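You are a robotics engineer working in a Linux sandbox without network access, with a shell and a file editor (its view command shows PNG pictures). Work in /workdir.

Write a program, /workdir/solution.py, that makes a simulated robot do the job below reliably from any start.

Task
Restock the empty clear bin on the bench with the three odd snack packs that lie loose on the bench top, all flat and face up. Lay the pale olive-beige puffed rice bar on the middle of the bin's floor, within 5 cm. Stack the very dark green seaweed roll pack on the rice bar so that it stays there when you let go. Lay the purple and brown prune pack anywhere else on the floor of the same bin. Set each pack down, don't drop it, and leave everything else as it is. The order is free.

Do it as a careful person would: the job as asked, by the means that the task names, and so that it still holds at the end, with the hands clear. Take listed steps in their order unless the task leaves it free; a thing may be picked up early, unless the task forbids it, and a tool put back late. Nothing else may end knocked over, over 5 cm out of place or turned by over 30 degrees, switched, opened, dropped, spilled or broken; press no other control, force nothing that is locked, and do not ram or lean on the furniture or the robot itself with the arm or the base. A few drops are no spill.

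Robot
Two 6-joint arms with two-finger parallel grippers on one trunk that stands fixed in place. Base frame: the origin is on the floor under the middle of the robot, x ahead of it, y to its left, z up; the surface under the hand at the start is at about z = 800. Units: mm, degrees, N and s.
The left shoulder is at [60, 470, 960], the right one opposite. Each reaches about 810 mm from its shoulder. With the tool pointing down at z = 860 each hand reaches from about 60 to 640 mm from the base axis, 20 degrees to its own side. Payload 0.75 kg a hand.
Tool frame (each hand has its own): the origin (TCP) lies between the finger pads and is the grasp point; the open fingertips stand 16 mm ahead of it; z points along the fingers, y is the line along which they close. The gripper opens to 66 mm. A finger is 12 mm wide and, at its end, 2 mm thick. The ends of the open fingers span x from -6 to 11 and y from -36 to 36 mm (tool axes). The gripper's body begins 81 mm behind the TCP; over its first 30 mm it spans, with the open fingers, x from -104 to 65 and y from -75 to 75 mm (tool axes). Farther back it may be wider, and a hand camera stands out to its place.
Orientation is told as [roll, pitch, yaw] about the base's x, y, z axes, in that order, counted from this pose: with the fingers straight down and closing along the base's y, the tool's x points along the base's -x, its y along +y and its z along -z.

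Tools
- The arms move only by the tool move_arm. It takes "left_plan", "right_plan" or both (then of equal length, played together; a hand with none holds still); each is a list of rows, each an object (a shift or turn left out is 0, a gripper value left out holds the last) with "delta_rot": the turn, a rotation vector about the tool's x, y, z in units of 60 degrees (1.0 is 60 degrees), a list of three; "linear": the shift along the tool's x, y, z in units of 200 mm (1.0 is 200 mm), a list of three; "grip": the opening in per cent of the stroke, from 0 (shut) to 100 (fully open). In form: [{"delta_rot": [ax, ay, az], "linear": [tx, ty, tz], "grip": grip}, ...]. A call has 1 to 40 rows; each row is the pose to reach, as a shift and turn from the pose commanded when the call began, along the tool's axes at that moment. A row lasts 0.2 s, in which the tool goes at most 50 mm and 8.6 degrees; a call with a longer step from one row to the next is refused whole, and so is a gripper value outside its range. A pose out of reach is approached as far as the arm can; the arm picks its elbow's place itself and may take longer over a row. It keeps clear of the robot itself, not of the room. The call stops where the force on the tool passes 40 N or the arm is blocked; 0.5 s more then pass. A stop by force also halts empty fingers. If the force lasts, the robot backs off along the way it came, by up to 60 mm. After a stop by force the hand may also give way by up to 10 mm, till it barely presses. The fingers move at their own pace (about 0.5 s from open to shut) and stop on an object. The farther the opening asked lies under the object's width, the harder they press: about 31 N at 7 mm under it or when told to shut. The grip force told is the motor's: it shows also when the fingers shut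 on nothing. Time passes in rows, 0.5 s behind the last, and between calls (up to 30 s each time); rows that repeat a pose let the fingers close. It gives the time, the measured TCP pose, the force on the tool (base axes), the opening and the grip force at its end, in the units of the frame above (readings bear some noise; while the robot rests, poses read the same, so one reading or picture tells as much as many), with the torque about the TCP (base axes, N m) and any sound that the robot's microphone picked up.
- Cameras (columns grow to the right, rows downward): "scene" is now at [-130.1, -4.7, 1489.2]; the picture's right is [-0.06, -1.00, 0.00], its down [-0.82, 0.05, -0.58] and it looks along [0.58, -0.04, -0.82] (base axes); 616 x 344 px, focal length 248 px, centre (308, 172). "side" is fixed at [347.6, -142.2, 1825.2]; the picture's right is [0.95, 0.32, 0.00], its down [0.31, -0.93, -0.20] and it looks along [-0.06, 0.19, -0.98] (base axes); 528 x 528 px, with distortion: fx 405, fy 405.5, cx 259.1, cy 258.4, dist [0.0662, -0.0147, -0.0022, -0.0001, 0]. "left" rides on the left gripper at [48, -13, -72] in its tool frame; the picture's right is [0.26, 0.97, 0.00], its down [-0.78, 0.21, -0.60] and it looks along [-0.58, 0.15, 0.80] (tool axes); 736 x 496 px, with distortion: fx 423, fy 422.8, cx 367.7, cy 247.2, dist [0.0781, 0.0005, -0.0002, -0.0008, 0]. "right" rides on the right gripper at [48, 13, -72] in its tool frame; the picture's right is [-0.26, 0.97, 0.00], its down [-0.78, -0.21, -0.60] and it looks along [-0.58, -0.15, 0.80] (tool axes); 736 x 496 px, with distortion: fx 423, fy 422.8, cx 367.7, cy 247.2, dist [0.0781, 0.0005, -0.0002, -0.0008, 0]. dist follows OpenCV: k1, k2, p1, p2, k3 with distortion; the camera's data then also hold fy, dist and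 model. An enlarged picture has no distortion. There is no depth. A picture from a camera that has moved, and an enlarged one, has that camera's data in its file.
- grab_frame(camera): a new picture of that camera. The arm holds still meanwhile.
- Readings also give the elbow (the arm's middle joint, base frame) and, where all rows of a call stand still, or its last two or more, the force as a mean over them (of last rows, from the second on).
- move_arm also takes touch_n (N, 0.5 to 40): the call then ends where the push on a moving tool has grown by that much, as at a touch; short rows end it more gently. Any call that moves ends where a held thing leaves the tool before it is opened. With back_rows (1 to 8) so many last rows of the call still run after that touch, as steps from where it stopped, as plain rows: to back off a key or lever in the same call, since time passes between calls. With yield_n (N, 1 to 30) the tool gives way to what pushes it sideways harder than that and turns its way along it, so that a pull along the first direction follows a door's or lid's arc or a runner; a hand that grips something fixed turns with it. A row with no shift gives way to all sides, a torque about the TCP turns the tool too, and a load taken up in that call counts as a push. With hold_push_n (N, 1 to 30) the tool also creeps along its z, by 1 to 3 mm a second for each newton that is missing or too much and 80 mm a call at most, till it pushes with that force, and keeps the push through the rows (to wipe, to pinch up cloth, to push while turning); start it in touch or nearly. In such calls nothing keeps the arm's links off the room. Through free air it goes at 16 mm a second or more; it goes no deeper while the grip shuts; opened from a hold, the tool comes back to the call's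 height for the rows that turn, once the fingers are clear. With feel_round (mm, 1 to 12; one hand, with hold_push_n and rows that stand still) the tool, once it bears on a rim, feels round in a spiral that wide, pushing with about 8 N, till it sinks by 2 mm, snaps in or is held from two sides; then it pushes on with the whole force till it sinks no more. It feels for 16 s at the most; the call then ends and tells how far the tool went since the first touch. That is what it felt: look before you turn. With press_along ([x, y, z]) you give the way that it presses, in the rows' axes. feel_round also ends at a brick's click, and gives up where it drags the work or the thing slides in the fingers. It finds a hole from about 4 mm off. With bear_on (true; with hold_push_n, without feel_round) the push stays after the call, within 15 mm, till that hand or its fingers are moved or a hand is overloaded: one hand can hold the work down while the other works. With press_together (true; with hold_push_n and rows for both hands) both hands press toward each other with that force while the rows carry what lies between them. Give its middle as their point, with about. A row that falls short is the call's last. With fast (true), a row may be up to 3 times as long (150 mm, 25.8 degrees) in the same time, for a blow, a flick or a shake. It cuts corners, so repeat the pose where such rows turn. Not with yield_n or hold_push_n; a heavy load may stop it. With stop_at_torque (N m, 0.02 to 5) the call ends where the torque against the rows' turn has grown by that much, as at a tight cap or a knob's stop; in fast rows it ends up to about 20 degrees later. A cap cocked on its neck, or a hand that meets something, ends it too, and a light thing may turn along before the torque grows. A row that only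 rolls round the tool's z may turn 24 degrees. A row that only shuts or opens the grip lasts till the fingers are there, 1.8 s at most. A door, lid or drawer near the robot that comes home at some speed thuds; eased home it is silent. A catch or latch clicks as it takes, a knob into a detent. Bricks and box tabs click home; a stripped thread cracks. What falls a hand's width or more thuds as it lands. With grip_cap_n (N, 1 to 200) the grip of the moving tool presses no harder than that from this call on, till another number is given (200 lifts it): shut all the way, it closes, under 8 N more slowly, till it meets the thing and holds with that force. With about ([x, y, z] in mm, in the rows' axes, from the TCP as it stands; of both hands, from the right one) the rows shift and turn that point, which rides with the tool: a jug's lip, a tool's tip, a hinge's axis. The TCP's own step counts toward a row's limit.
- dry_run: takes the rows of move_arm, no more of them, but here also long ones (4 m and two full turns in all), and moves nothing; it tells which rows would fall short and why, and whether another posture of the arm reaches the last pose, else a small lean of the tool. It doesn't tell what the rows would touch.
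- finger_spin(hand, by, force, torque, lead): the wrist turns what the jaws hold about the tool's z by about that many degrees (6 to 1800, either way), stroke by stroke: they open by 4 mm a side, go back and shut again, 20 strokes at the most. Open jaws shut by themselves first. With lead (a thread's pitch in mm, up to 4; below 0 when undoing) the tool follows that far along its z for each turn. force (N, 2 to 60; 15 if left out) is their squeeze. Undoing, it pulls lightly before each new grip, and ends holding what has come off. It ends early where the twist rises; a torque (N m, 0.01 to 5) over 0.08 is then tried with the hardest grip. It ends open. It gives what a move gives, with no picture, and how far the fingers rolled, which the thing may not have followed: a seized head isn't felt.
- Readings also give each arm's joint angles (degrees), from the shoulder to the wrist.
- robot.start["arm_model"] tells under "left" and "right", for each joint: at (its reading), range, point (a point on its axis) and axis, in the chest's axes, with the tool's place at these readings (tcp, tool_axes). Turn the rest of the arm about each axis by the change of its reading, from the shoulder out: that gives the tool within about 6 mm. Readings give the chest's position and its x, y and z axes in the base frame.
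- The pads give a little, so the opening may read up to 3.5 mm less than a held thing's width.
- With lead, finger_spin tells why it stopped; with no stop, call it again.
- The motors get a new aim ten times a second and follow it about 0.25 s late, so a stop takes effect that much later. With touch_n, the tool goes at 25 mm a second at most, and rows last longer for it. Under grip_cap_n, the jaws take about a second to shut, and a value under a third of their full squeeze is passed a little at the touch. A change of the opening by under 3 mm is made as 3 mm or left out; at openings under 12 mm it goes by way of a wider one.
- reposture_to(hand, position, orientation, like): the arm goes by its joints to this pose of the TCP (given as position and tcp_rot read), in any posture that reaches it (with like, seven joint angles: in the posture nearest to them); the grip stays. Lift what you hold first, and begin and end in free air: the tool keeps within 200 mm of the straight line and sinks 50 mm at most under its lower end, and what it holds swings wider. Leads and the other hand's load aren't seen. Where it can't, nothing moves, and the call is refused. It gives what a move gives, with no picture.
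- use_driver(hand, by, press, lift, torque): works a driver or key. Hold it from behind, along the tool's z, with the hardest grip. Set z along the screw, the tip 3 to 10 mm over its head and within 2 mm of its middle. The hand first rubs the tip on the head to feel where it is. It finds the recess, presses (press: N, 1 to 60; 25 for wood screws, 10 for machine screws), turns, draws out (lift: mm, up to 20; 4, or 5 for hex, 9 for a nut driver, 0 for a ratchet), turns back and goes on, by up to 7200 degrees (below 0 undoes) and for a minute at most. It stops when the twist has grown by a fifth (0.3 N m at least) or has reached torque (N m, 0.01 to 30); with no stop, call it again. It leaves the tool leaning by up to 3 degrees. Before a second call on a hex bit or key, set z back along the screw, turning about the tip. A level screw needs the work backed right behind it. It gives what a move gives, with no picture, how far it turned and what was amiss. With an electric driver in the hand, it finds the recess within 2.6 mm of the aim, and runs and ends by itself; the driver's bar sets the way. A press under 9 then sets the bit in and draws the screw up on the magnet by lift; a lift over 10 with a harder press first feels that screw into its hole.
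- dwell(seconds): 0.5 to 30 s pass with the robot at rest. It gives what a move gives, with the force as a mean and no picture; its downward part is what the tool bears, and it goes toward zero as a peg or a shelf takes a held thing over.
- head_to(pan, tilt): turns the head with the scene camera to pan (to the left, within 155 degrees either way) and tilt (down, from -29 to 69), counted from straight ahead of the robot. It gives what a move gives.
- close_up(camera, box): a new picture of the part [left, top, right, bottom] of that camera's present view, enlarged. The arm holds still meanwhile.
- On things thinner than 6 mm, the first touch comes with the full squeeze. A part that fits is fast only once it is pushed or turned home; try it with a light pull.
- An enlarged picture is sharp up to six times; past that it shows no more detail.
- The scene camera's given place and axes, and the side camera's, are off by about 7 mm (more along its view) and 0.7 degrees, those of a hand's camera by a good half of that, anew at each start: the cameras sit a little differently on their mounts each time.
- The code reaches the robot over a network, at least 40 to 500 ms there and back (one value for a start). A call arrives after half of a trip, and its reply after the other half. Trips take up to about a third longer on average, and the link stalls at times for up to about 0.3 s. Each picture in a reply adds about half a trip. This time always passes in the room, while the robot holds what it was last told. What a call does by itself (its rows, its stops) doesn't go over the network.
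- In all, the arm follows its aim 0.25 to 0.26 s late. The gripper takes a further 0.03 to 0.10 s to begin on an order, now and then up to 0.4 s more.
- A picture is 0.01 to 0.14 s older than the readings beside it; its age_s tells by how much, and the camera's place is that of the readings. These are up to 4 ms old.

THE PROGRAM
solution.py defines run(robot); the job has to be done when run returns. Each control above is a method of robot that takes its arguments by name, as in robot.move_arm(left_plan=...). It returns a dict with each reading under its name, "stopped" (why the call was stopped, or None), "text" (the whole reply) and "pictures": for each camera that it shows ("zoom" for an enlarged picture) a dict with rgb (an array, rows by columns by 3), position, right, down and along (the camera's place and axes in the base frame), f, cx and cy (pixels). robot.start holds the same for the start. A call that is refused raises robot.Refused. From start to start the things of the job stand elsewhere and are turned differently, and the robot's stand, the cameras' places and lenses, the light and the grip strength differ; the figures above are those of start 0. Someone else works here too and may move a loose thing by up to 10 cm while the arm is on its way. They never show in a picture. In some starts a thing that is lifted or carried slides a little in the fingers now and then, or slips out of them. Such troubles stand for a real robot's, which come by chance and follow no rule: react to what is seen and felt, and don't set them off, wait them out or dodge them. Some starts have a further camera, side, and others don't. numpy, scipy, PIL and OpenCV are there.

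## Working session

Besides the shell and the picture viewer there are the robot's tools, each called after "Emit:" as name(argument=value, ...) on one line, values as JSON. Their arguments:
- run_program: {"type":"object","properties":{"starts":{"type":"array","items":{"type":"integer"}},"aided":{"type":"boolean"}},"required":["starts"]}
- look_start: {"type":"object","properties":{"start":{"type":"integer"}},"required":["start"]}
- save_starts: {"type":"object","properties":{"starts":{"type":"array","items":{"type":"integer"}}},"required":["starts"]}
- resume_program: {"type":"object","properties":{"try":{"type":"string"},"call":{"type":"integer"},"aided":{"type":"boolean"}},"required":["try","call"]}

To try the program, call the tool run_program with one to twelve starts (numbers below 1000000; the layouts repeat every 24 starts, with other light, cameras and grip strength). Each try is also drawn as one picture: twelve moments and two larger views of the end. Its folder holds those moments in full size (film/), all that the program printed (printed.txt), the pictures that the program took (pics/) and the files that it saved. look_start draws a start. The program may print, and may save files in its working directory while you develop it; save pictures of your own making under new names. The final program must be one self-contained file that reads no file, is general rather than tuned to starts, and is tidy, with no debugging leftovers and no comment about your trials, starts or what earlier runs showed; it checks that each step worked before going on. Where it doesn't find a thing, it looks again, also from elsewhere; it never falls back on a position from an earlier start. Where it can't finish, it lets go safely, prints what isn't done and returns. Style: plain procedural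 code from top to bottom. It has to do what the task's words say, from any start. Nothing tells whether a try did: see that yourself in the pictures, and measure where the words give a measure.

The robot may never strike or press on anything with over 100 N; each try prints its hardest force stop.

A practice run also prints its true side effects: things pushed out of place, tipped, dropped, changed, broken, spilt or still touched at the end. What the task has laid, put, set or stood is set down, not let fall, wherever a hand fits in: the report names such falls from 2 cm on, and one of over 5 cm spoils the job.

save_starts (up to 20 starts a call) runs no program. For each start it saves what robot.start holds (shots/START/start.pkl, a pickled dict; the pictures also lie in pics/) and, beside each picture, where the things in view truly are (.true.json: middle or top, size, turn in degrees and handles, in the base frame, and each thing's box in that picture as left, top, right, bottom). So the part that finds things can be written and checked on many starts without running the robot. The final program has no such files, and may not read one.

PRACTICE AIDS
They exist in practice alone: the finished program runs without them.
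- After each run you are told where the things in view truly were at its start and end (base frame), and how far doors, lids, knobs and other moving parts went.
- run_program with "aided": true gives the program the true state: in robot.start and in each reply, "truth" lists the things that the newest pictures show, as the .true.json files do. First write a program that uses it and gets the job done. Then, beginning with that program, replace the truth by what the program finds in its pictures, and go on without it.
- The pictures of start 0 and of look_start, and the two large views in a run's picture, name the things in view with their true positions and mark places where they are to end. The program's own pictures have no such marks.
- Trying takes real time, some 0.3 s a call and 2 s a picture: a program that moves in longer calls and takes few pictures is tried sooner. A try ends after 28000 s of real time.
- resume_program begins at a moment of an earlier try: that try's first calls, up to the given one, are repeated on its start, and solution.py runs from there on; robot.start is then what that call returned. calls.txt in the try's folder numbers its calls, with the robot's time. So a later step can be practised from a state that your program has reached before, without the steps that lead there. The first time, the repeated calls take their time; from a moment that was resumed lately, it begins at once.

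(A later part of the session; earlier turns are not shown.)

Emit:
run_program(starts=[37,42,43,44,47,27,26,31,32,33,39,24], aided=true)

```text
start 37: the program ran to its end; ended at 291 s after 230 calls; force stops 0; side effects: none; picture: runs/018_start37/film.png
truly, at the start (base frame, mm): puffed rice bar middle [512.0, 241.0, 814.0], turned 7.0 degrees; egg yolk cake bin top [419.0, 68.0, 804.0], turned 85.0 degrees; seaweed roll pack middle [480.0, -207.0, 811.0], turned -73.0 degrees; prune pack middle [348.0, -184.0, 811.0], turned -136.0 degrees; ginger biscuit pack middle [589.0, 884.0, 834.0], turned -91.0 degrees; ginger biscuit pack middle [654.0, 882.0, 880.0], turned -91.0 degrees; ginger biscuit pack middle [635.0, 883.0, 834.0], turned -91.0 degrees; ginger biscuit pack middle [606.0, 989.0, 878.0], turned -88.0 degrees; ginger biscuit pack middle [591.0, 990.0, 833.0], turned -91.0 degrees; ginger biscuit pack middle [682.0, 882.0, 837.0], turned -91.0 degrees; egg cake pack middle [606.0, -238.0, 819.0], turned -93.0 degrees; ginger biscuit pack middle [639.0, 989.0, 836.0], turned -91.0 degrees; egg yolk cake bin middle [421.0, 68.0, 862.0], turned 85.0 degrees; bayberry sachet middle [639.0, 516.0, 897.0], turned -92.0 degrees; bayberry sachet middle [617.0, 499.0, 880.0], turned 61.0 degrees; bayberry sachet middle [615.0, -137.0, 812.0], turned -86.0 degrees
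truly, at the end (base frame, mm): puffed rice bar middle [433.0, 90.0, 816.0]; egg yolk cake bin top [419.0, 68.0, 804.0], turned 85.0 degrees; seaweed roll pack middle [440.0, 87.0, 836.0]; prune pack middle [342.0, 83.0, 813.0]; bayberry sachet middle [617.0, 499.0, 880.0], turned 61.0 degrees; bayberry sachet middle [590.0, 388.0, 849.0], turned 173.0 degrees; bayberry sachet middle [639.0, 516.0, 897.0], turned -92.0 degrees; bayberry sachet middle [613.0, 484.0, 846.0], turned -149.0 degrees; bayberry sachet middle [603.0, 383.0, 825.0], turned -91.0 degrees; bayberry sachet middle [652.0, 395.0, 888.0], turned 150.0 degrees; paper bag middle [640.0, -450.0, 890.0]; bayberry sachet middle [674.0, 500.0, 905.0], turned -74.0 degrees; bayberry sachet middle [654.0, 383.0, 848.0], turned 100.0 degrees; bayberry sachet middle [637.0, 401.0, 814.0], turned -144.0 degrees; bayberry sachet middle [694.0, 388.0, 909.0], turned -176.0 degrees; bayberry sachet middle [707.0, 517.0, 905.0], turned 88.0 degrees
truly, parts that move: print key slides from 0 (shut) to 2 (open) mm: -0 at the start, -0 to -0 on the way, -0 at the end; wafer key slides from 0 (shut) to 2 (open) mm: -0 at the start, -0 to -0 on the way, -0 at the end; ginger key slides from 0 (shut) to 2 (open) mm: -0 at the start, -0 to -0 on the way, -0 at the end; egg cake key slides from 0 (shut) to 2 (open) mm: -0 at the start, -0 to -0 on the way, -0 at the end; bayberry key slides from 0 (shut) to 2 (open) mm: -0 at the start, -0 to -0 on the way, -0 at the end; cracker key slides from 0 (shut) to 2 (open) mm: -0 at the start, -0 to -0 on the way, -0 at the end; tare key slides from 0 (shut) to 2 (open) mm: -0 at the start, -0 to -0 on the way, -0 at the end; top middle bench drawer slides from 0 (shut) to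 400 (open) mm: 0 at the start, 0 to 0 on the way, 0 at the end
Done: the three packs lie in the bin as asked.

start 42: the program ran to its end; ended at 257 s after 215 calls; force stops 1, the hardest at 40 N; side effects: none; picture: runs/018_start42/film.png
truly, at the start (base frame, mm): puffed rice bar middle [333.0, 266.0, 814.0], turned 50.0 degrees; egg yolk cake bin top [400.0, 50.0, 804.0], turned -90.0 degrees; seaweed roll pack middle [391.0, -147.0, 811.0], turned 141.0 degrees; prune pack middle [251.0, -138.0, 811.0], turned -94.0 degrees; egg yolk cake bin middle [399.0, 50.0, 862.0], turned -90.0 degrees; bayberry sachet middle [565.0, -137.0, 812.0], turned -86.0 degrees; egg cake pack middle [556.0, -238.0, 819.0], turned -93.0 degrees; print key middle [621.0, -11.0, 880.0], slid to -0.0 (shut 0.0, open 2.0); tare key middle [621.0, 31.0, 880.0], slid to -0.0 (shut 0.0, open 2.0); returns tray middle [600.0, -195.0, 815.0], turned -90.0 degrees; cracker key middle [621.0, 73.0, 880.0], slid to -0.0 (shut 0.0, open 2.0); bayberry key middle [621.0, 115.0, 880.0], slid to -0.0 (shut 0.0, open 2.0); soda cracker pack middle [645.0, -240.0, 816.0], turned -88.0 degrees; egg cake key middle [621.0, 157.0, 880.0], slid to -0.0 (shut 0.0, open 2.0); ginger key middle [621.0, 199.0, 880.0], slid to -0.0 (shut 0.0, open 2.0); wafer key middle [621.0, 241.0, 880.0], slid to -0.0 (shut 0.0, open 2.0)
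truly, at the end (base frame, mm): puffed rice bar middle [367.0, 67.0, 815.0]; egg yolk cake bin top [396.0, 54.0, 804.0], turned -89.0 degrees; seaweed roll pack middle [368.0, 68.0, 836.0]; prune pack middle [471.0, 71.0, 813.0]; bayberry sachet middle [567.0, 499.0, 880.0], turned 61.0 degrees; bayberry sachet middle [540.0, 388.0, 849.0], turned 173.0 degrees; bayberry sachet middle [589.0, 516.0, 897.0], turned -92.0 degrees; bayberry sachet middle [563.0, 484.0, 846.0], turned -149.0 degrees; bayberry sachet middle [602.0, 395.0, 888.0], turned 150.0 degrees; bayberry sachet middle [553.0, 383.0, 825.0], turned -91.0 degrees; bayberry sachet middle [624.0, 500.0, 905.0], turned -74.0 degrees; paper bag middle [590.0, -450.0, 890.0]; bayberry sachet middle [601.0, 501.0, 858.0], turned 82.0 degrees; bayberry sachet middle [570.0, 502.0, 813.0], turned 68.0 degrees; bayberry sachet middle [604.0, 383.0, 848.0], turned 100.0 degrees; bayberry sachet middle [644.0, 388.0, 909.0], turned -176.0 degrees
truly, parts that move: print key slides from 0 (shut) to 2 (open) mm: -0 at the start, -0 to -0 on the way, -0 at the end; tare key slides from 0 (shut) to 2 (open) mm: -0 at the start, -0 to -0 on the way, -0 at the end; cracker key slides from 0 (shut) to 2 (open) mm: -0 at the start, -0 to -0 on the way, -0 at the end; bayberry key slides from 0 (shut) to 2 (open) mm: -0 at the start, -0 to -0 on the way, -0 at the end; egg cake key slides from 0 (shut) to 2 (open) mm: -0 at the start, -0 to -0 on the way, -0 at the end; ginger key slides from 0 (shut) to 2 (open) mm: -0 at the start, -0 to -0 on the way, -0 at the end; wafer key slides from 0 (shut) to 2 (open) mm: -0 at the start, -0 to -0 on the way, -0 at the end; top middle bench drawer slides from 0 (shut) to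 400 (open) mm: 0 at the start, 0 to 0 on the way, 0 at the end
Done: the three packs lie in the bin as asked.

start 43: the program ran to its end; ended at 221 s after 197 calls; force stops 3, the hardest at 47 N; side effects: none; picture: runs/018_start43/film.png
truly, at the start (base frame, mm): puffed rice bar middle [399.0, 268.0, 814.0], turned 124.0 degrees; egg yolk cake bin top [377.0, 37.0, 804.0], turned -109.0 degrees; seaweed roll pack middle [338.0, -264.0, 811.0], turned -13.0 degrees; prune pack middle [258.0, -379.0, 811.0], turned -108.0 degrees; egg yolk cake bin middle [376.0, 37.0, 862.0], turned -109.0 degrees; egg cake pack middle [556.0, -338.0, 819.0], turned -93.0 degrees; paper bag middle [590.0, -550.0, 890.0]; bayberry sachet middle [565.0, -237.0, 812.0], turned -86.0 degrees; egg cake key middle [621.0, 57.0, 880.0], slid to -0.0 (shut 0.0, open 2.0); bayberry key middle [621.0, 15.0, 880.0], slid to -0.0 (shut 0.0, open 2.0); ginger key middle [621.0, 99.0, 880.0], slid to -0.0 (shut 0.0, open 2.0); returns tray middle [600.0, -295.0, 815.0], turned -90.0 degrees; cracker key middle [621.0, -27.0, 880.0], slid to -0.0 (shut 0.0, open 2.0); wafer key middle [621.0, 141.0, 880.0], slid to -0.0 (shut 0.0, open 2.0); soda cracker pack middle [645.0, -340.0, 816.0], turned -88.0 degrees; tare key middle [621.0, -69.0, 880.0], slid to -0.0 (shut 0.0, open 2.0)
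truly, at the end (base frame, mm): puffed rice bar middle [351.0, 39.0, 816.0]; egg yolk cake bin top [377.0, 37.0, 804.0], turned -109.0 degrees; seaweed roll pack middle [352.0, 34.0, 837.0]; prune pack middle [454.0, 25.0, 813.0]; bayberry sachet middle [567.0, 399.0, 880.0], turned 61.0 degrees; bayberry sachet middle [589.0, 416.0, 897.0], turned -92.0 degrees; bayberry sachet middle [563.0, 384.0, 846.0], turned -149.0 degrees; bayberry sachet middle [624.0, 400.0, 905.0], turned -74.0 degrees; bayberry sachet middle [540.0, 288.0, 849.0], turned 173.0 degrees; bayberry sachet middle [601.0, 401.0, 858.0], turned 82.0 degrees; bayberry sachet middle [570.0, 402.0, 813.0], turned 68.0 degrees; paper bag middle [590.0, -550.0, 890.0]; bayberry sachet middle [602.0, 295.0, 888.0], turned 150.0 degrees; bayberry sachet middle [657.0, 417.0, 905.0], turned 88.0 degrees; egg cake pack middle [556.0, -338.0, 819.0], turned -93.0 degrees; bayberry sachet middle [553.0, 283.0, 825.0], turned -91.0 degrees
truly, parts that move: egg cake key slides from 0 (shut) to 2 (open) mm: -0 at the start, -0 to -0 on the way, -0 at the end; bayberry key slides from 0 (shut) to 2 (open) mm: -0 at the start, -0 to -0 on the way, -0 at the end; ginger key slides from 0 (shut) to 2 (open) mm: -0 at the start, -0 to -0 on the way, -0 at the end; cracker key slides from 0 (shut) to 2 (open) mm: -0 at the start, -0 to -0 on the way, -0 at the end; wafer key slides from 0 (shut) to 2 (open) mm: -0 at the start, -0 to -0 on the way, -0 at the end; tare key slides from 0 (shut) to 2 (open) mm: -0 at the start, -0 to -0 on the way, -0 at the end; print key slides from 0 (shut) to 2 (open) mm: -0 at the start, -0 to -0 on the way, -0 at the end; top middle bench drawer slides from 0 (shut) to 400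 (open) mm: 0 at the start, 0 to 0 on the way, 0 at the end
Done: the three packs lie in the bin as asked.

start 44: the program ran to its end; ended at 240 s after 205 calls; force stops 0; side effects: none; picture: runs/018_start44/film.png
truly, at the start (base frame, mm): puffed rice bar middle [316.0, 235.0, 814.0], turned 82.0 degrees; egg yolk cake bin top [450.0, -50.0, 804.0], turned -90.0 degrees; seaweed roll pack middle [464.0, -306.0, 811.0], turned -46.0 degrees; prune pack middle [327.0, -220.0, 811.0], turned -23.0 degrees; egg yolk cake bin middle [448.0, -50.0, 862.0], turned -90.0 degrees; egg cake key middle [671.0, 57.0, 880.0], slid to -0.0 (shut 0.0, open 2.0); ginger key middle [671.0, 99.0, 880.0], slid to -0.0 (shut 0.0, open 2.0); bayberry key middle [671.0, 15.0, 880.0], slid to -0.0 (shut 0.0, open 2.0); wafer key middle [671.0, 141.0, 880.0], slid to -0.0 (shut 0.0, open 2.0); bayberry sachet middle [590.0, 288.0, 849.0], turned 173.0 degrees; cracker key middle [671.0, -27.0, 880.0], slid to -0.0 (shut 0.0, open 2.0); tare key middle [671.0, -69.0, 880.0], slid to -0.0 (shut 0.0, open 2.0); bayberry sachet middle [603.0, 283.0, 825.0], turned -91.0 degrees; bayberry sachet middle [652.0, 295.0, 888.0], turned 150.0 degrees; print key middle [671.0, -111.0, 880.0], slid to -0.0 (shut 0.0, open 2.0); bayberry sachet middle [654.0, 283.0, 848.0], turned 100.0 degrees
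truly, at the end (base frame, mm): puffed rice bar middle [434.0, -49.0, 816.0]; egg yolk cake bin top [450.0, -50.0, 804.0], turned -90.0 degrees; seaweed roll pack middle [431.0, -46.0, 836.0]; prune pack middle [549.0, -31.0, 813.0]; bayberry sachet middle [617.0, 399.0, 880.0], turned 61.0 degrees; bayberry sachet middle [639.0, 416.0, 897.0], turned -92.0 degrees; bayberry sachet middle [613.0, 384.0, 846.0], turned -149.0 degrees; bayberry sachet middle [590.0, 288.0, 849.0], turned 173.0 degrees; bayberry sachet middle [620.0, 402.0, 813.0], turned 68.0 degrees; bayberry sachet middle [674.0, 400.0, 905.0], turned -74.0 degrees; paper bag middle [640.0, -550.0, 890.0]; bayberry sachet middle [603.0, 283.0, 825.0], turned -91.0 degrees; egg cake pack middle [606.0, -338.0, 819.0], turned -93.0 degrees; bayberry sachet middle [652.0, 295.0, 888.0], turned 150.0 degrees; bayberry sachet middle [707.0, 417.0, 905.0], turned 88.0 degrees
truly, parts that move: egg cake key slides from 0 (shut) to 2 (open) mm: -0 at the start, -0 to -0 on the way, -0 at the end; ginger key slides from 0 (shut) to 2 (open) mm: -0 at the start, -0 to -0 on the way, -0 at the end; bayberry key slides from 0 (shut) to 2 (open) mm: -0 at the start, -0 to -0 on the way, -0 at the end; wafer key slides from 0 (shut) to 2 (open) mm: -0 at the start, -0 to -0 on the way, -0 at the end; cracker key slides from 0 (shut) to 2 (open) mm: -0 at the start, -0 to -0 on the way, -0 at the end; tare key slides from 0 (shut) to 2 (open) mm: -0 at the start, -0 to -0 on the way, -0 at the end; print key slides from 0 (shut) to 2 (open) mm: -0 at the start, -0 to -0 on the way, -0 at the end; top middle bench drawer slides from 0 (shut) to 400 (open) mm: 0 at the start, 0 to 0 on the way, 0 at the end
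Done: the three packs lie in the bin as asked.

start 47: the program ran to its end; ended at 237 s after 173 calls; force stops 0; side effects: none; picture: runs/018_start47/film.png
truly, at the start (base frame, mm): puffed rice bar middle [293.0, 360.0, 814.0], turned 70.0 degrees; egg yolk cake bin top [394.0, 114.0, 804.0], turned -93.0 degrees; seaweed roll pack middle [432.0, -130.0, 811.0], turned 37.0 degrees; prune pack middle [277.0, -291.0, 811.0], turned 114.0 degrees; egg yolk cake bin middle [393.0, 114.0, 862.0], turned -93.0 degrees; bayberry sachet middle [565.0, -137.0, 812.0], turned -86.0 degrees; egg cake pack middle [556.0, -238.0, 819.0], turned -93.0 degrees; print key middle [621.0, -11.0, 880.0], slid to -0.0 (shut 0.0, open 2.0); returns tray middle [600.0, -195.0, 815.0], turned -90.0 degrees; tare key middle [621.0, 31.0, 880.0], slid to -0.0 (shut 0.0, open 2.0); egg cake key middle [621.0, 157.0, 880.0], slid to -0.0 (shut 0.0, open 2.0); cracker key middle [621.0, 73.0, 880.0], slid to -0.0 (shut 0.0, open 2.0); ginger key middle [621.0, 199.0, 880.0], slid to -0.0 (shut 0.0, open 2.0); bayberry key middle [621.0, 115.0, 880.0], slid to -0.0 (shut 0.0, open 2.0); wafer key middle [621.0, 241.0, 880.0], slid to -0.0 (shut 0.0, open 2.0); soda cracker pack middle [645.0, -240.0, 816.0], turned -88.0 degrees
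truly, at the end (base frame, mm): puffed rice bar middle [412.0, 129.0, 815.0]; egg yolk cake bin top [394.0, 114.0, 804.0], turned -93.0 degrees; seaweed roll pack middle [413.0, 130.0, 836.0]; prune pack middle [336.0, 111.0, 813.0]; bayberry sachet middle [567.0, 499.0, 880.0], turned 61.0 degrees; bayberry sachet middle [540.0, 388.0, 849.0], turned 173.0 degrees; bayberry sachet middle [589.0, 516.0, 897.0], turned -92.0 degrees; bayberry sachet middle [563.0, 484.0, 846.0], turned -149.0 degrees; bayberry sachet middle [602.0, 395.0, 888.0], turned 150.0 degrees; bayberry sachet middle [553.0, 383.0, 825.0], turned -91.0 degrees; bayberry sachet middle [624.0, 500.0, 905.0], turned -74.0 degrees; paper bag middle [590.0, -450.0, 890.0]; bayberry sachet middle [601.0, 501.0, 858.0], turned 82.0 degrees; bayberry sachet middle [570.0, 502.0, 813.0], turned 68.0 degrees; bayberry sachet middle [604.0, 383.0, 848.0], turned 100.0 degrees; bayberry sachet middle [644.0, 388.0, 909.0], turned -176.0 degrees
truly, parts that move: print key slides from 0 (shut) to 2 (open) mm: -0 at the start, -0 to -0 on the way, -0 at the end; tare key slides from 0 (shut) to 2 (open) mm: -0 at the start, -0 to -0 on the way, -0 at the end; egg cake key slides from 0 (shut) to 2 (open) mm: -0 at the start, -0 to -0 on the way, -0 at the end; cracker key slides from 0 (shut) to 2 (open) mm: -0 at the start, -0 to -0 on the way, -0 at the end; ginger key slides from 0 (shut) to 2 (open) mm: -0 at the start, -0 to -0 on the way, -0 at the end; bayberry key slides from 0 (shut) to 2 (open) mm: -0 at the start, -0 to -0 on the way, -0 at the end; wafer key slides from 0 (shut) to 2 (open) mm: -0 at the start, -0 to -0 on the way, -0 at the end; top middle bench drawer slides from 0 (shut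) to 400 (open) mm: 0 at the start, 0 to 0 on the way, 0 at the end
Done: the three packs lie in the bin as asked.

start 27: the program ran to its end; ended at 284 s after 215 calls; force stops 0; side effects: none; picture: runs/018_start27/film.png
truly, at the start (base frame, mm): puffed rice bar middle [312.0, 306.0, 814.0], turned -128.0 degrees; egg yolk cake bin top [359.0, 62.0, 804.0], turned 91.0 degrees; seaweed roll pack middle [402.0, -272.0, 811.0], turned -68.0 degrees; prune pack middle [303.0, -233.0, 811.0], turned -84.0 degrees; egg yolk cake bin middle [360.0, 62.0, 862.0], turned 91.0 degrees; egg cake pack middle [556.0, -288.0, 819.0], turned -93.0 degrees; bayberry sachet middle [565.0, -187.0, 812.0], turned -86.0 degrees; bayberry key middle [621.0, 65.0, 880.0], slid to -0.0 (shut 0.0, open 2.0); egg cake key middle [621.0, 107.0, 880.0], slid to -0.0 (shut 0.0, open 2.0); cracker key middle [621.0, 23.0, 880.0], slid to -0.0 (shut 0.0, open 2.0); ginger key middle [621.0, 149.0, 880.0], slid to -0.0 (shut 0.0, open 2.0); tare key middle [621.0, -19.0, 880.0], slid to -0.0 (shut 0.0, open 2.0); returns tray middle [600.0, -245.0, 815.0], turned -90.0 degrees; wafer key middle [621.0, 191.0, 880.0], slid to -0.0 (shut 0.0, open 2.0); print key middle [621.0, -61.0, 880.0], slid to -0.0 (shut 0.0, open 2.0); soda cracker pack middle [645.0, -290.0, 816.0], turned -88.0 degrees
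truly, at the end (base frame, mm): puffed rice bar middle [335.0, 73.0, 816.0]; egg yolk cake bin top [356.0, 67.0, 804.0], turned 92.0 degrees; seaweed roll pack middle [332.0, 71.0, 837.0]; prune pack middle [436.0, 91.0, 813.0]; bayberry sachet middle [567.0, 449.0, 880.0], turned 61.0 degrees; bayberry sachet middle [589.0, 466.0, 897.0], turned -92.0 degrees; bayberry sachet middle [563.0, 434.0, 846.0], turned -149.0 degrees; bayberry sachet middle [540.0, 338.0, 849.0], turned 173.0 degrees; bayberry sachet middle [624.0, 450.0, 905.0], turned -74.0 degrees; paper bag middle [590.0, -500.0, 890.0]; bayberry sachet middle [602.0, 346.0, 888.0], turned 150.0 degrees; bayberry sachet middle [553.0, 333.0, 825.0], turned -91.0 degrees; bayberry sachet middle [657.0, 467.0, 905.0], turned 88.0 degrees; bayberry sachet middle [644.0, 338.0, 909.0], turned -176.0 degrees; egg cake pack middle [556.0, -288.0, 819.0], turned -93.0 degrees; bayberry sachet middle [664.0, 323.0, 923.0], turned -93.0 degrees
truly, parts that move: bayberry key slides from 0 (shut) to 2 (open) mm: -0 at the start, -0 to -0 on the way, -0 at the end; egg cake key slides from 0 (shut) to 2 (open) mm: -0 at the start, -0 to -0 on the way, -0 at the end; cracker key slides from 0 (shut) to 2 (open) mm: -0 at the start, -0 to -0 on the way, -0 at the end; ginger key slides from 0 (shut) to 2 (open) mm: -0 at the start, -0 to -0 on the way, -0 at the end; tare key slides from 0 (shut) to 2 (open) mm: -0 at the start, -0 to -0 on the way, -0 at the end; wafer key slides from 0 (shut) to 2 (open) mm: -0 at the start, -0 to -0 on the way, -0 at the end; print key slides from 0 (shut) to 2 (open) mm: -0 at the start, -0 to -0 on the way, -0 at the end; top middle bench drawer slides from 0 (shut) to 400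 (open) mm: 0 at the start, 0 to 0 on the way, 0 at the end
Done: the three packs lie in the bin as asked.

start 26: the program ran to its end; ended at 210 s after 177 calls; force stops 0; side effects: none; picture: runs/018_start26/film.png
truly, at the start (base frame, mm): puffed rice bar middle [524.0, 249.0, 814.0], turned -77.0 degrees; egg yolk cake bin top [450.0, 50.0, 804.0], turned -90.0 degrees; seaweed roll pack middle [492.0, -226.0, 811.0], turned 73.0 degrees; prune pack middle [311.0, -171.0, 811.0], turned -54.0 degrees; egg yolk cake bin middle [449.0, 50.0, 862.0], turned -90.0 degrees; bayberry key middle [671.0, 115.0, 880.0], slid to -0.0 (shut 0.0, open 2.0); cracker key middle [671.0, 73.0, 880.0], slid to -0.0 (shut 0.0, open 2.0); egg cake key middle [671.0, 157.0, 880.0], slid to -0.0 (shut 0.0, open 2.0); tare key middle [671.0, 31.0, 880.0], slid to -0.0 (shut 0.0, open 2.0); ginger key middle [671.0, 199.0, 880.0], slid to -0.0 (shut 0.0, open 2.0); print key middle [671.0, -11.0, 880.0], slid to -0.0 (shut 0.0, open 2.0); bayberry sachet middle [615.0, -137.0, 812.0], turned -86.0 degrees; egg cake pack middle [606.0, -238.0, 819.0], turned -93.0 degrees; wafer key middle [671.0, 241.0, 880.0], slid to -0.0 (shut 0.0, open 2.0); returns tray middle [650.0, -195.0, 815.0], turned -90.0 degrees; bayberry sachet middle [590.0, 388.0, 849.0], turned 173.0 degrees
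truly, at the end (base frame, mm): puffed rice bar middle [476.0, 78.0, 816.0]; egg yolk cake bin top [450.0, 50.0, 804.0], turned -90.0 degrees; seaweed roll pack middle [471.0, 72.0, 837.0]; prune pack middle [375.0, 59.0, 813.0]; bayberry sachet middle [617.0, 499.0, 880.0], turned 61.0 degrees; bayberry sachet middle [590.0, 388.0, 849.0], turned 173.0 degrees; bayberry sachet middle [639.0, 516.0, 897.0], turned -92.0 degrees; bayberry sachet middle [613.0, 484.0, 846.0], turned -149.0 degrees; bayberry sachet middle [603.0, 383.0, 825.0], turned -91.0 degrees; bayberry sachet middle [652.0, 395.0, 888.0], turned 150.0 degrees; paper bag middle [640.0, -450.0, 890.0]; bayberry sachet middle [674.0, 500.0, 905.0], turned -74.0 degrees; bayberry sachet middle [620.0, 502.0, 813.0], turned 68.0 degrees; bayberry sachet middle [651.0, 501.0, 858.0], turned 82.0 degrees; bayberry sachet middle [654.0, 383.0, 848.0], turned 100.0 degrees; bayberry sachet middle [694.0, 388.0, 909.0], turned -176.0 degrees
truly, parts that move: bayberry key slides from 0 (shut) to 2 (open) mm: -0 at the start, -0 to -0 on the way, -0 at the end; cracker key slides from 0 (shut) to 2 (open) mm: -0 at the start, -0 to -0 on the way, -0 at the end; egg cake key slides from 0 (shut) to 2 (open) mm: -0 at the start, -0 to -0 on the way, -0 at the end; tare key slides from 0 (shut) to 2 (open) mm: -0 at the start, -0 to -0 on the way, -0 at the end; ginger key slides from 0 (shut) to 2 (open) mm: -0 at the start, -0 to -0 on the way, -0 at the end; print key slides from 0 (shut) to 2 (open) mm: -0 at the start, -0 to -0 on the way, -0 at the end; wafer key slides from 0 (shut) to 2 (open) mm: -0 at the start, -0 to -0 on the way, -0 at the end; top middle bench drawer slides from 0 (shut) to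 400 (open) mm: 0 at the start, 0 to 0 on the way, 0 at the end
Done: the three packs lie in the bin as asked.

start 31: the program ran to its end; ended at 230 s after 193 calls; force stops 0; side effects: none; picture: runs/018_start31/film.png
truly, at the start (base frame, mm): puffed rice bar middle [317.0, 325.0, 814.0], turned -27.0 degrees; egg yolk cake bin top [413.0, 115.0, 804.0], turned -77.0 degrees; seaweed roll pack middle [362.0, -144.0, 811.0], turned 129.0 degrees; prune pack middle [373.0, -266.0, 811.0], turned 14.0 degrees; egg yolk cake bin middle [412.0, 115.0, 862.0], turned -77.0 degrees; bayberry sachet middle [615.0, -137.0, 812.0], turned -86.0 degrees; egg cake pack middle [606.0, -238.0, 819.0], turned -93.0 degrees; print key middle [671.0, -11.0, 880.0], slid to -0.0 (shut 0.0, open 2.0); returns tray middle [650.0, -195.0, 815.0], turned -90.0 degrees; tare key middle [671.0, 31.0, 880.0], slid to -0.0 (shut 0.0, open 2.0); cracker key middle [671.0, 73.0, 880.0], slid to -0.0 (shut 0.0, open 2.0); bayberry key middle [671.0, 115.0, 880.0], slid to -0.0 (shut 0.0, open 2.0); egg cake key middle [671.0, 157.0, 880.0], slid to -0.0 (shut 0.0, open 2.0)
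truly, at the end (base frame, mm): puffed rice bar middle [446.0, 116.0, 816.0]; egg yolk cake bin top [411.0, 115.0, 804.0], turned -77.0 degrees; seaweed roll pack middle [445.0, 116.0, 836.0]; prune pack middle [361.0, 103.0, 813.0]; bayberry sachet middle [617.0, 499.0, 880.0], turned 61.0 degrees; bayberry sachet middle [590.0, 388.0, 849.0], turned 173.0 degrees; bayberry sachet middle [639.0, 516.0, 897.0], turned -92.0 degrees; bayberry sachet middle [613.0, 484.0, 846.0], turned -149.0 degrees; bayberry sachet middle [603.0, 383.0, 825.0], turned -91.0 degrees; bayberry sachet middle [652.0, 395.0, 888.0], turned 150.0 degrees; bayberry sachet middle [674.0, 500.0, 905.0], turned -74.0 degrees; bayberry sachet middle [651.0, 501.0, 858.0], turned 82.0 degrees; paper bag middle [640.0, -450.0, 890.0]; bayberry sachet middle [654.0, 383.0, 848.0], turned 100.0 degrees; bayberry sachet middle [694.0, 388.0, 909.0], turned -176.0 degrees; egg yolk cake bin middle [410.0, 115.0, 862.0], turned -77.0 degrees
truly, parts that move: print key slides from 0 (shut) to 2 (open) mm: -0 at the start, -0 to -0 on the way, -0 at the end; tare key slides from 0 (shut) to 2 (open) mm: -0 at the start, -0 to -0 on the way, -0 at the end; cracker key slides from 0 (shut) to 2 (open) mm: -0 at the start, -0 to -0 on the way, -0 at the end; bayberry key slides from 0 (shut) to 2 (open) mm: -0 at the start, -0 to -0 on the way, -0 at the end; egg cake key slides from 0 (shut) to 2 (open) mm: -0 at the start, -0 to -0 on the way, -0 at the end; top middle bench drawer slides from 0 (shut) to 400 (open) mm: 0 at the start, 0 to 0 on the way, 0 at the end; wafer key slides from 0 (shut) to 2 (open) mm: -0 at the start, -0 to -0 on the way, -0 at the end; ginger key slides from 0 (shut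) to 2 (open) mm: -0 at the start, -0 to -0 on the way, -0 at the end
Done: the three packs lie in the bin as asked.

start 32: the program ran to its end; ended at 242 s after 203 calls; force stops 1, the hardest at 40 N; side effects: none; picture: runs/018_start32/film.png
truly, at the start (base frame, mm): puffed rice bar middle [333.0, 173.0, 814.0], turned 165.0 degrees; egg yolk cake bin top [400.0, 0.0, 804.0], turned -90.0 degrees; seaweed roll pack middle [310.0, -184.0, 811.0], turned -65.0 degrees; prune pack middle [326.0, -314.0, 811.0], turned -177.0 degrees; egg yolk cake bin middle [398.0, 0.0, 862.0], turned -90.0 degrees; egg cake pack middle [556.0, -288.0, 819.0], turned -93.0 degrees; bayberry sachet middle [565.0, -187.0, 812.0], turned -86.0 degrees; bayberry key middle [621.0, 65.0, 880.0], slid to -0.0 (shut 0.0, open 2.0); cracker key middle [621.0, 23.0, 880.0], slid to -0.0 (shut 0.0, open 2.0); egg cake key middle [621.0, 107.0, 880.0], slid to -0.0 (shut 0.0, open 2.0); tare key middle [621.0, -19.0, 880.0], slid to -0.0 (shut 0.0, open 2.0); ginger key middle [621.0, 149.0, 880.0], slid to -0.0 (shut 0.0, open 2.0); returns tray middle [600.0, -245.0, 815.0], turned -90.0 degrees; print key middle [621.0, -61.0, 880.0], slid to -0.0 (shut 0.0, open 2.0); wafer key middle [621.0, 191.0, 880.0], slid to -0.0 (shut 0.0, open 2.0); soda cracker pack middle [645.0, -290.0, 816.0], turned -88.0 degrees
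truly, at the end (base frame, mm): puffed rice bar middle [422.0, 16.0, 816.0]; egg yolk cake bin top [400.0, 1.0, 804.0], turned -90.0 degrees; seaweed roll pack middle [427.0, 13.0, 836.0]; prune pack middle [335.0, -10.0, 813.0]; bayberry sachet middle [567.0, 449.0, 880.0], turned 61.0 degrees; bayberry sachet middle [589.0, 466.0, 897.0], turned -92.0 degrees; bayberry sachet middle [563.0, 434.0, 846.0], turned -149.0 degrees; bayberry sachet middle [540.0, 338.0, 849.0], turned 173.0 degrees; bayberry sachet middle [624.0, 450.0, 905.0], turned -74.0 degrees; bayberry sachet middle [602.0, 346.0, 888.0], turned 150.0 degrees; paper bag middle [590.0, -500.0, 890.0]; bayberry sachet middle [553.0, 333.0, 825.0], turned -91.0 degrees; bayberry sachet middle [657.0, 467.0, 905.0], turned 88.0 degrees; bayberry sachet middle [604.0, 333.0, 848.0], turned 100.0 degrees; bayberry sachet middle [644.0, 338.0, 909.0], turned -176.0 degrees; egg cake pack middle [556.0, -288.0, 819.0], turned -93.0 degrees
truly, parts that move: bayberry key slides from 0 (shut) to 2 (open) mm: -0 at the start, -0 to -0 on the way, -0 at the end; cracker key slides from 0 (shut) to 2 (open) mm: -0 at the start, -0 to -0 on the way, -0 at the end; egg cake key slides from 0 (shut) to 2 (open) mm: -0 at the start, -0 to -0 on the way, -0 at the end; tare key slides from 0 (shut) to 2 (open) mm: -0 at the start, -0 to -0 on the way, -0 at the end; ginger key slides from 0 (shut) to 2 (open) mm: -0 at the start, -0 to -0 on the way, -0 at the end; print key slides from 0 (shut) to 2 (open) mm: -0 at the start, -0 to -0 on the way, -0 at the end; wafer key slides from 0 (shut) to 2 (open) mm: -0 at the start, -0 to -0 on the way, -0 at the end; top middle bench drawer slides from 0 (shut) to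 400 (open) mm: 0 at the start, 0 to 0 on the way, 0 at the end
Done: the three packs lie in the bin as asked.

start 33: the program ran to its end; ended at 321 s after 208 calls; force stops 0; side effects: none; picture: runs/018_start33/film.png
truly, at the start (base frame, mm): puffed rice bar middle [329.0, 244.0, 814.0], turned -89.0 degrees; egg yolk cake bin top [400.0, 0.0, 804.0], turned -90.0 degrees; seaweed roll pack middle [376.0, -345.0, 811.0], turned -62.0 degrees; prune pack middle [313.0, -185.0, 811.0], turned 45.0 degrees; egg yolk cake bin middle [398.0, 0.0, 862.0], turned -90.0 degrees; bayberry key middle [621.0, 65.0, 880.0], slid to -0.0 (shut 0.0, open 2.0); egg cake key middle [621.0, 107.0, 880.0], slid to -0.0 (shut 0.0, open 2.0); cracker key middle [621.0, 23.0, 880.0], slid to -0.0 (shut 0.0, open 2.0); ginger key middle [621.0, 149.0, 880.0], slid to -0.0 (shut 0.0, open 2.0); tare key middle [621.0, -19.0, 880.0], slid to -0.0 (shut 0.0, open 2.0); wafer key middle [621.0, 191.0, 880.0], slid to -0.0 (shut 0.0, open 2.0); egg cake pack middle [556.0, -288.0, 819.0], turned -93.0 degrees; print key middle [621.0, -61.0, 880.0], slid to -0.0 (shut 0.0, open 2.0); bayberry sachet middle [565.0, -187.0, 812.0], turned -86.0 degrees; returns tray middle [600.0, -245.0, 815.0], turned -90.0 degrees; bayberry sachet middle [540.0, 338.0, 849.0], turned 173.0 degrees
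truly, at the end (base frame, mm): puffed rice bar middle [379.0, 3.0, 816.0]; egg yolk cake bin top [404.0, 3.0, 804.0], turned -90.0 degrees; seaweed roll pack middle [377.0, -1.0, 837.0]; prune pack middle [485.0, 23.0, 813.0]; bayberry sachet middle [567.0, 449.0, 880.0], turned 61.0 degrees; bayberry sachet middle [589.0, 466.0, 897.0], turned -92.0 degrees; bayberry sachet middle [563.0, 434.0, 846.0], turned -149.0 degrees; bayberry sachet middle [540.0, 338.0, 849.0], turned 173.0 degrees; bayberry sachet middle [624.0, 450.0, 905.0], turned -74.0 degrees; paper bag middle [590.0, -500.0, 890.0]; bayberry sachet middle [569.0, 452.0, 813.0], turned 68.0 degrees; bayberry sachet middle [602.0, 346.0, 888.0], turned 150.0 degrees; bayberry sachet middle [553.0, 333.0, 825.0], turned -91.0 degrees; bayberry sachet middle [657.0, 467.0, 905.0], turned 88.0 degrees; bayberry sachet middle [604.0, 333.0, 848.0], turned 100.0 degrees; bayberry sachet middle [586.0, 351.0, 814.0], turned -144.0 degrees
truly, parts that move: bayberry key slides from 0 (shut) to 2 (open) mm: -0 at the start, -0 to -0 on the way, -0 at the end; egg cake key slides from 0 (shut) to 2 (open) mm: -0 at the start, -0 to -0 on the way, -0 at the end; cracker key slides from 0 (shut) to 2 (open) mm: -0 at the start, -0 to -0 on the way, -0 at the end; ginger key slides from 0 (shut) to 2 (open) mm: -0 at the start, -0 to -0 on the way, -0 at the end; tare key slides from 0 (shut) to 2 (open) mm: -0 at the start, -0 to -0 on the way, -0 at the end; wafer key slides from 0 (shut) to 2 (open) mm: -0 at the start, -0 to -0 on the way, -0 at the end; print key slides from 0 (shut) to 2 (open) mm: -0 at the start, -0 to -0 on the way, -0 at the end; top middle bench drawer slides from 0 (shut) to 400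 (open) mm: 0 at the start, 0 to 0 on the way, 0 at the end
Done: the three packs lie in the bin as asked.

start 39: the program ran to its end; ended at 1200 s after 992 calls; force stops 1, the hardest at 40 N; side effects: seaweed was dropped, not set down; picture: runs/018_start39/film.png
truly, at the start (base frame, mm): puffed rice bar middle [458.0, 184.0, 814.0], turned 79.0 degrees; egg yolk cake bin top [400.0, 0.0, 804.0], turned -90.0 degrees; seaweed roll pack middle [441.0, -241.0, 811.0], turned 117.0 degrees; prune pack middle [280.0, -331.0, 811.0], turned -159.0 degrees; egg yolk cake bin middle [398.0, 0.0, 862.0], turned -90.0 degrees; cracker key middle [621.0, 23.0, 880.0], slid to -0.0 (shut 0.0, open 2.0); bayberry key middle [621.0, 65.0, 880.0], slid to -0.0 (shut 0.0, open 2.0); tare key middle [621.0, -19.0, 880.0], slid to -0.0 (shut 0.0, open 2.0); egg cake key middle [621.0, 107.0, 880.0], slid to -0.0 (shut 0.0, open 2.0); print key middle [621.0, -61.0, 880.0], slid to -0.0 (shut 0.0, open 2.0); ginger key middle [621.0, 149.0, 880.0], slid to -0.0 (shut 0.0, open 2.0); wafer key middle [621.0, 191.0, 880.0], slid to -0.0 (shut 0.0, open 2.0); egg cake pack middle [556.0, -288.0, 819.0], turned -93.0 degrees; bayberry sachet middle [565.0, -187.0, 812.0], turned -86.0 degrees; returns tray middle [600.0, -245.0, 815.0], turned -90.0 degrees; bayberry sachet middle [540.0, 338.0, 849.0], turned 173.0 degrees
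truly, at the end (base frame, mm): puffed rice bar middle [431.0, 24.0, 816.0]; egg yolk cake bin top [400.0, 0.0, 804.0], turned -90.0 degrees; seaweed roll pack middle [469.0, -52.0, 813.0]; prune pack middle [330.0, -15.0, 813.0]; bayberry sachet middle [567.0, 449.0, 880.0], turned 61.0 degrees; bayberry sachet middle [589.0, 466.0, 897.0], turned -92.0 degrees; bayberry sachet middle [563.0, 434.0, 846.0], turned -149.0 degrees; bayberry sachet middle [540.0, 338.0, 849.0], turned 173.0 degrees; bayberry sachet middle [624.0, 450.0, 905.0], turned -74.0 degrees; paper bag middle [590.0, -500.0, 890.0]; bayberry sachet middle [602.0, 345.0, 888.0], turned 150.0 degrees; bayberry sachet middle [570.0, 452.0, 813.0], turned 68.0 degrees; bayberry sachet middle [553.0, 333.0, 825.0], turned -91.0 degrees; bayberry sachet middle [657.0, 467.0, 905.0], turned 88.0 degrees; bayberry sachet middle [604.0, 333.0, 848.0], turned 100.0 degrees; bayberry sachet middle [644.0, 338.0, 909.0], turned -176.0 degrees
truly, parts that move: cracker key slides from 0 (shut) to 2 (open) mm: -0 at the start, -0 to -0 on the way, -0 at the end; bayberry key slides from 0 (shut) to 2 (open) mm: -0 at the start, -0 to -0 on the way, -0 at the end; tare key slides from 0 (shut) to 2 (open) mm: -0 at the start, -0 to -0 on the way, -0 at the end; egg cake key slides from 0 (shut) to 2 (open) mm: -0 at the start, -0 to -0 on the way, -0 at the end; print key slides from 0 (shut) to 2 (open) mm: -0 at the start, -0 to -0 on the way, -0 at the end; ginger key slides from 0 (shut) to 2 (open) mm: -0 at the start, -0 to -0 on the way, -0 at the end; wafer key slides from 0 (shut) to 2 (open) mm: -0 at the start, -0 to -0 on the way, -0 at the end; top middle bench drawer slides from 0 (shut) to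 400 (open) mm: 0 at the start, 0 to 0 on the way, 0 at the end
Not done: the seaweed pack is not seen lying on the rice bar.

start 24: the program ran to its end; ended at 222 s after 200 calls; force stops 2, the hardest at 68 N; side effects: none; picture: runs/018_start24/film.png
truly, at the start (base frame, mm): puffed rice bar middle [439.0, 302.0, 814.0], turned -67.0 degrees; egg yolk cake bin top [412.0, 51.0, 804.0], turned -63.0 degrees; seaweed roll pack middle [457.0, -312.0, 811.0], turned -68.0 degrees; prune pack middle [301.0, -298.0, 811.0], turned -107.0 degrees; egg yolk cake bin middle [411.0, 50.0, 862.0], turned -63.0 degrees; egg cake pack middle [606.0, -288.0, 819.0], turned -93.0 degrees; bayberry sachet middle [615.0, -187.0, 812.0], turned -86.0 degrees; returns tray middle [650.0, -245.0, 815.0], turned -90.0 degrees; print key middle [671.0, -61.0, 880.0], slid to -0.0 (shut 0.0, open 2.0); bayberry key middle [671.0, 65.0, 880.0], slid to -0.0 (shut 0.0, open 2.0); cracker key middle [671.0, 23.0, 880.0], slid to -0.0 (shut 0.0, open 2.0); soda cracker pack middle [695.0, -290.0, 816.0], turned -88.0 degrees; egg cake key middle [671.0, 107.0, 880.0], slid to -0.0 (shut 0.0, open 2.0); tare key middle [671.0, -19.0, 880.0], slid to -0.0 (shut 0.0, open 2.0); ginger key middle [671.0, 149.0, 880.0], slid to -0.0 (shut 0.0, open 2.0); wafer key middle [671.0, 191.0, 880.0], slid to -0.0 (shut 0.0, open 2.0)
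truly, at the end (base frame, mm): puffed rice bar middle [392.0, 38.0, 815.0]; egg yolk cake bin top [406.0, 53.0, 804.0], turned -62.0 degrees; seaweed roll pack middle [377.0, 46.0, 835.0]; prune pack middle [455.0, 108.0, 813.0]; bayberry sachet middle [617.0, 449.0, 880.0], turned 61.0 degrees; bayberry sachet middle [639.0, 466.0, 897.0], turned -92.0 degrees; bayberry sachet middle [590.0, 338.0, 849.0], turned 173.0 degrees; bayberry sachet middle [613.0, 434.0, 846.0], turned -149.0 degrees; bayberry sachet middle [674.0, 450.0, 905.0], turned -74.0 degrees; bayberry sachet middle [603.0, 333.0, 825.0], turned -91.0 degrees; paper bag middle [640.0, -500.0, 890.0]; bayberry sachet middle [652.0, 345.0, 888.0], turned 150.0 degrees; bayberry sachet middle [654.0, 333.0, 848.0], turned 100.0 degrees; bayberry sachet middle [707.0, 467.0, 905.0], turned 88.0 degrees; bayberry sachet middle [694.0, 338.0, 909.0], turned -176.0 degrees; egg cake pack middle [606.0, -288.0, 819.0], turned -93.0 degrees
truly, parts that move: print key slides from 0 (shut) to 2 (open) mm: -0 at the start, -0 to -0 on the way, -0 at the end; bayberry key slides from 0 (shut) to 2 (open) mm: -0 at the start, -0 to -0 on the way, -0 at the end; cracker key slides from 0 (shut) to 2 (open) mm: -0 at the start, -0 to -0 on the way, -0 at the end; egg cake key slides from 0 (shut) to 2 (open) mm: -0 at the start, -0 to -0 on the way, -0 at the end; tare key slides from 0 (shut) to 2 (open) mm: -0 at the start, -0 to -0 on the way, -0 at the end; ginger key slides from 0 (shut) to 2 (open) mm: -0 at the start, -0 to -0 on the way, -0 at the end; wafer key slides from 0 (shut) to 2 (open) mm: -0 at the start, -0 to -0 on the way, -0 at the end; top middle bench drawer slides from 0 (shut) to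 400 (open) mm: 0 at the start, 0 to 0 on the way, 0 at the end
Done: the three packs lie in the bin as asked.
```

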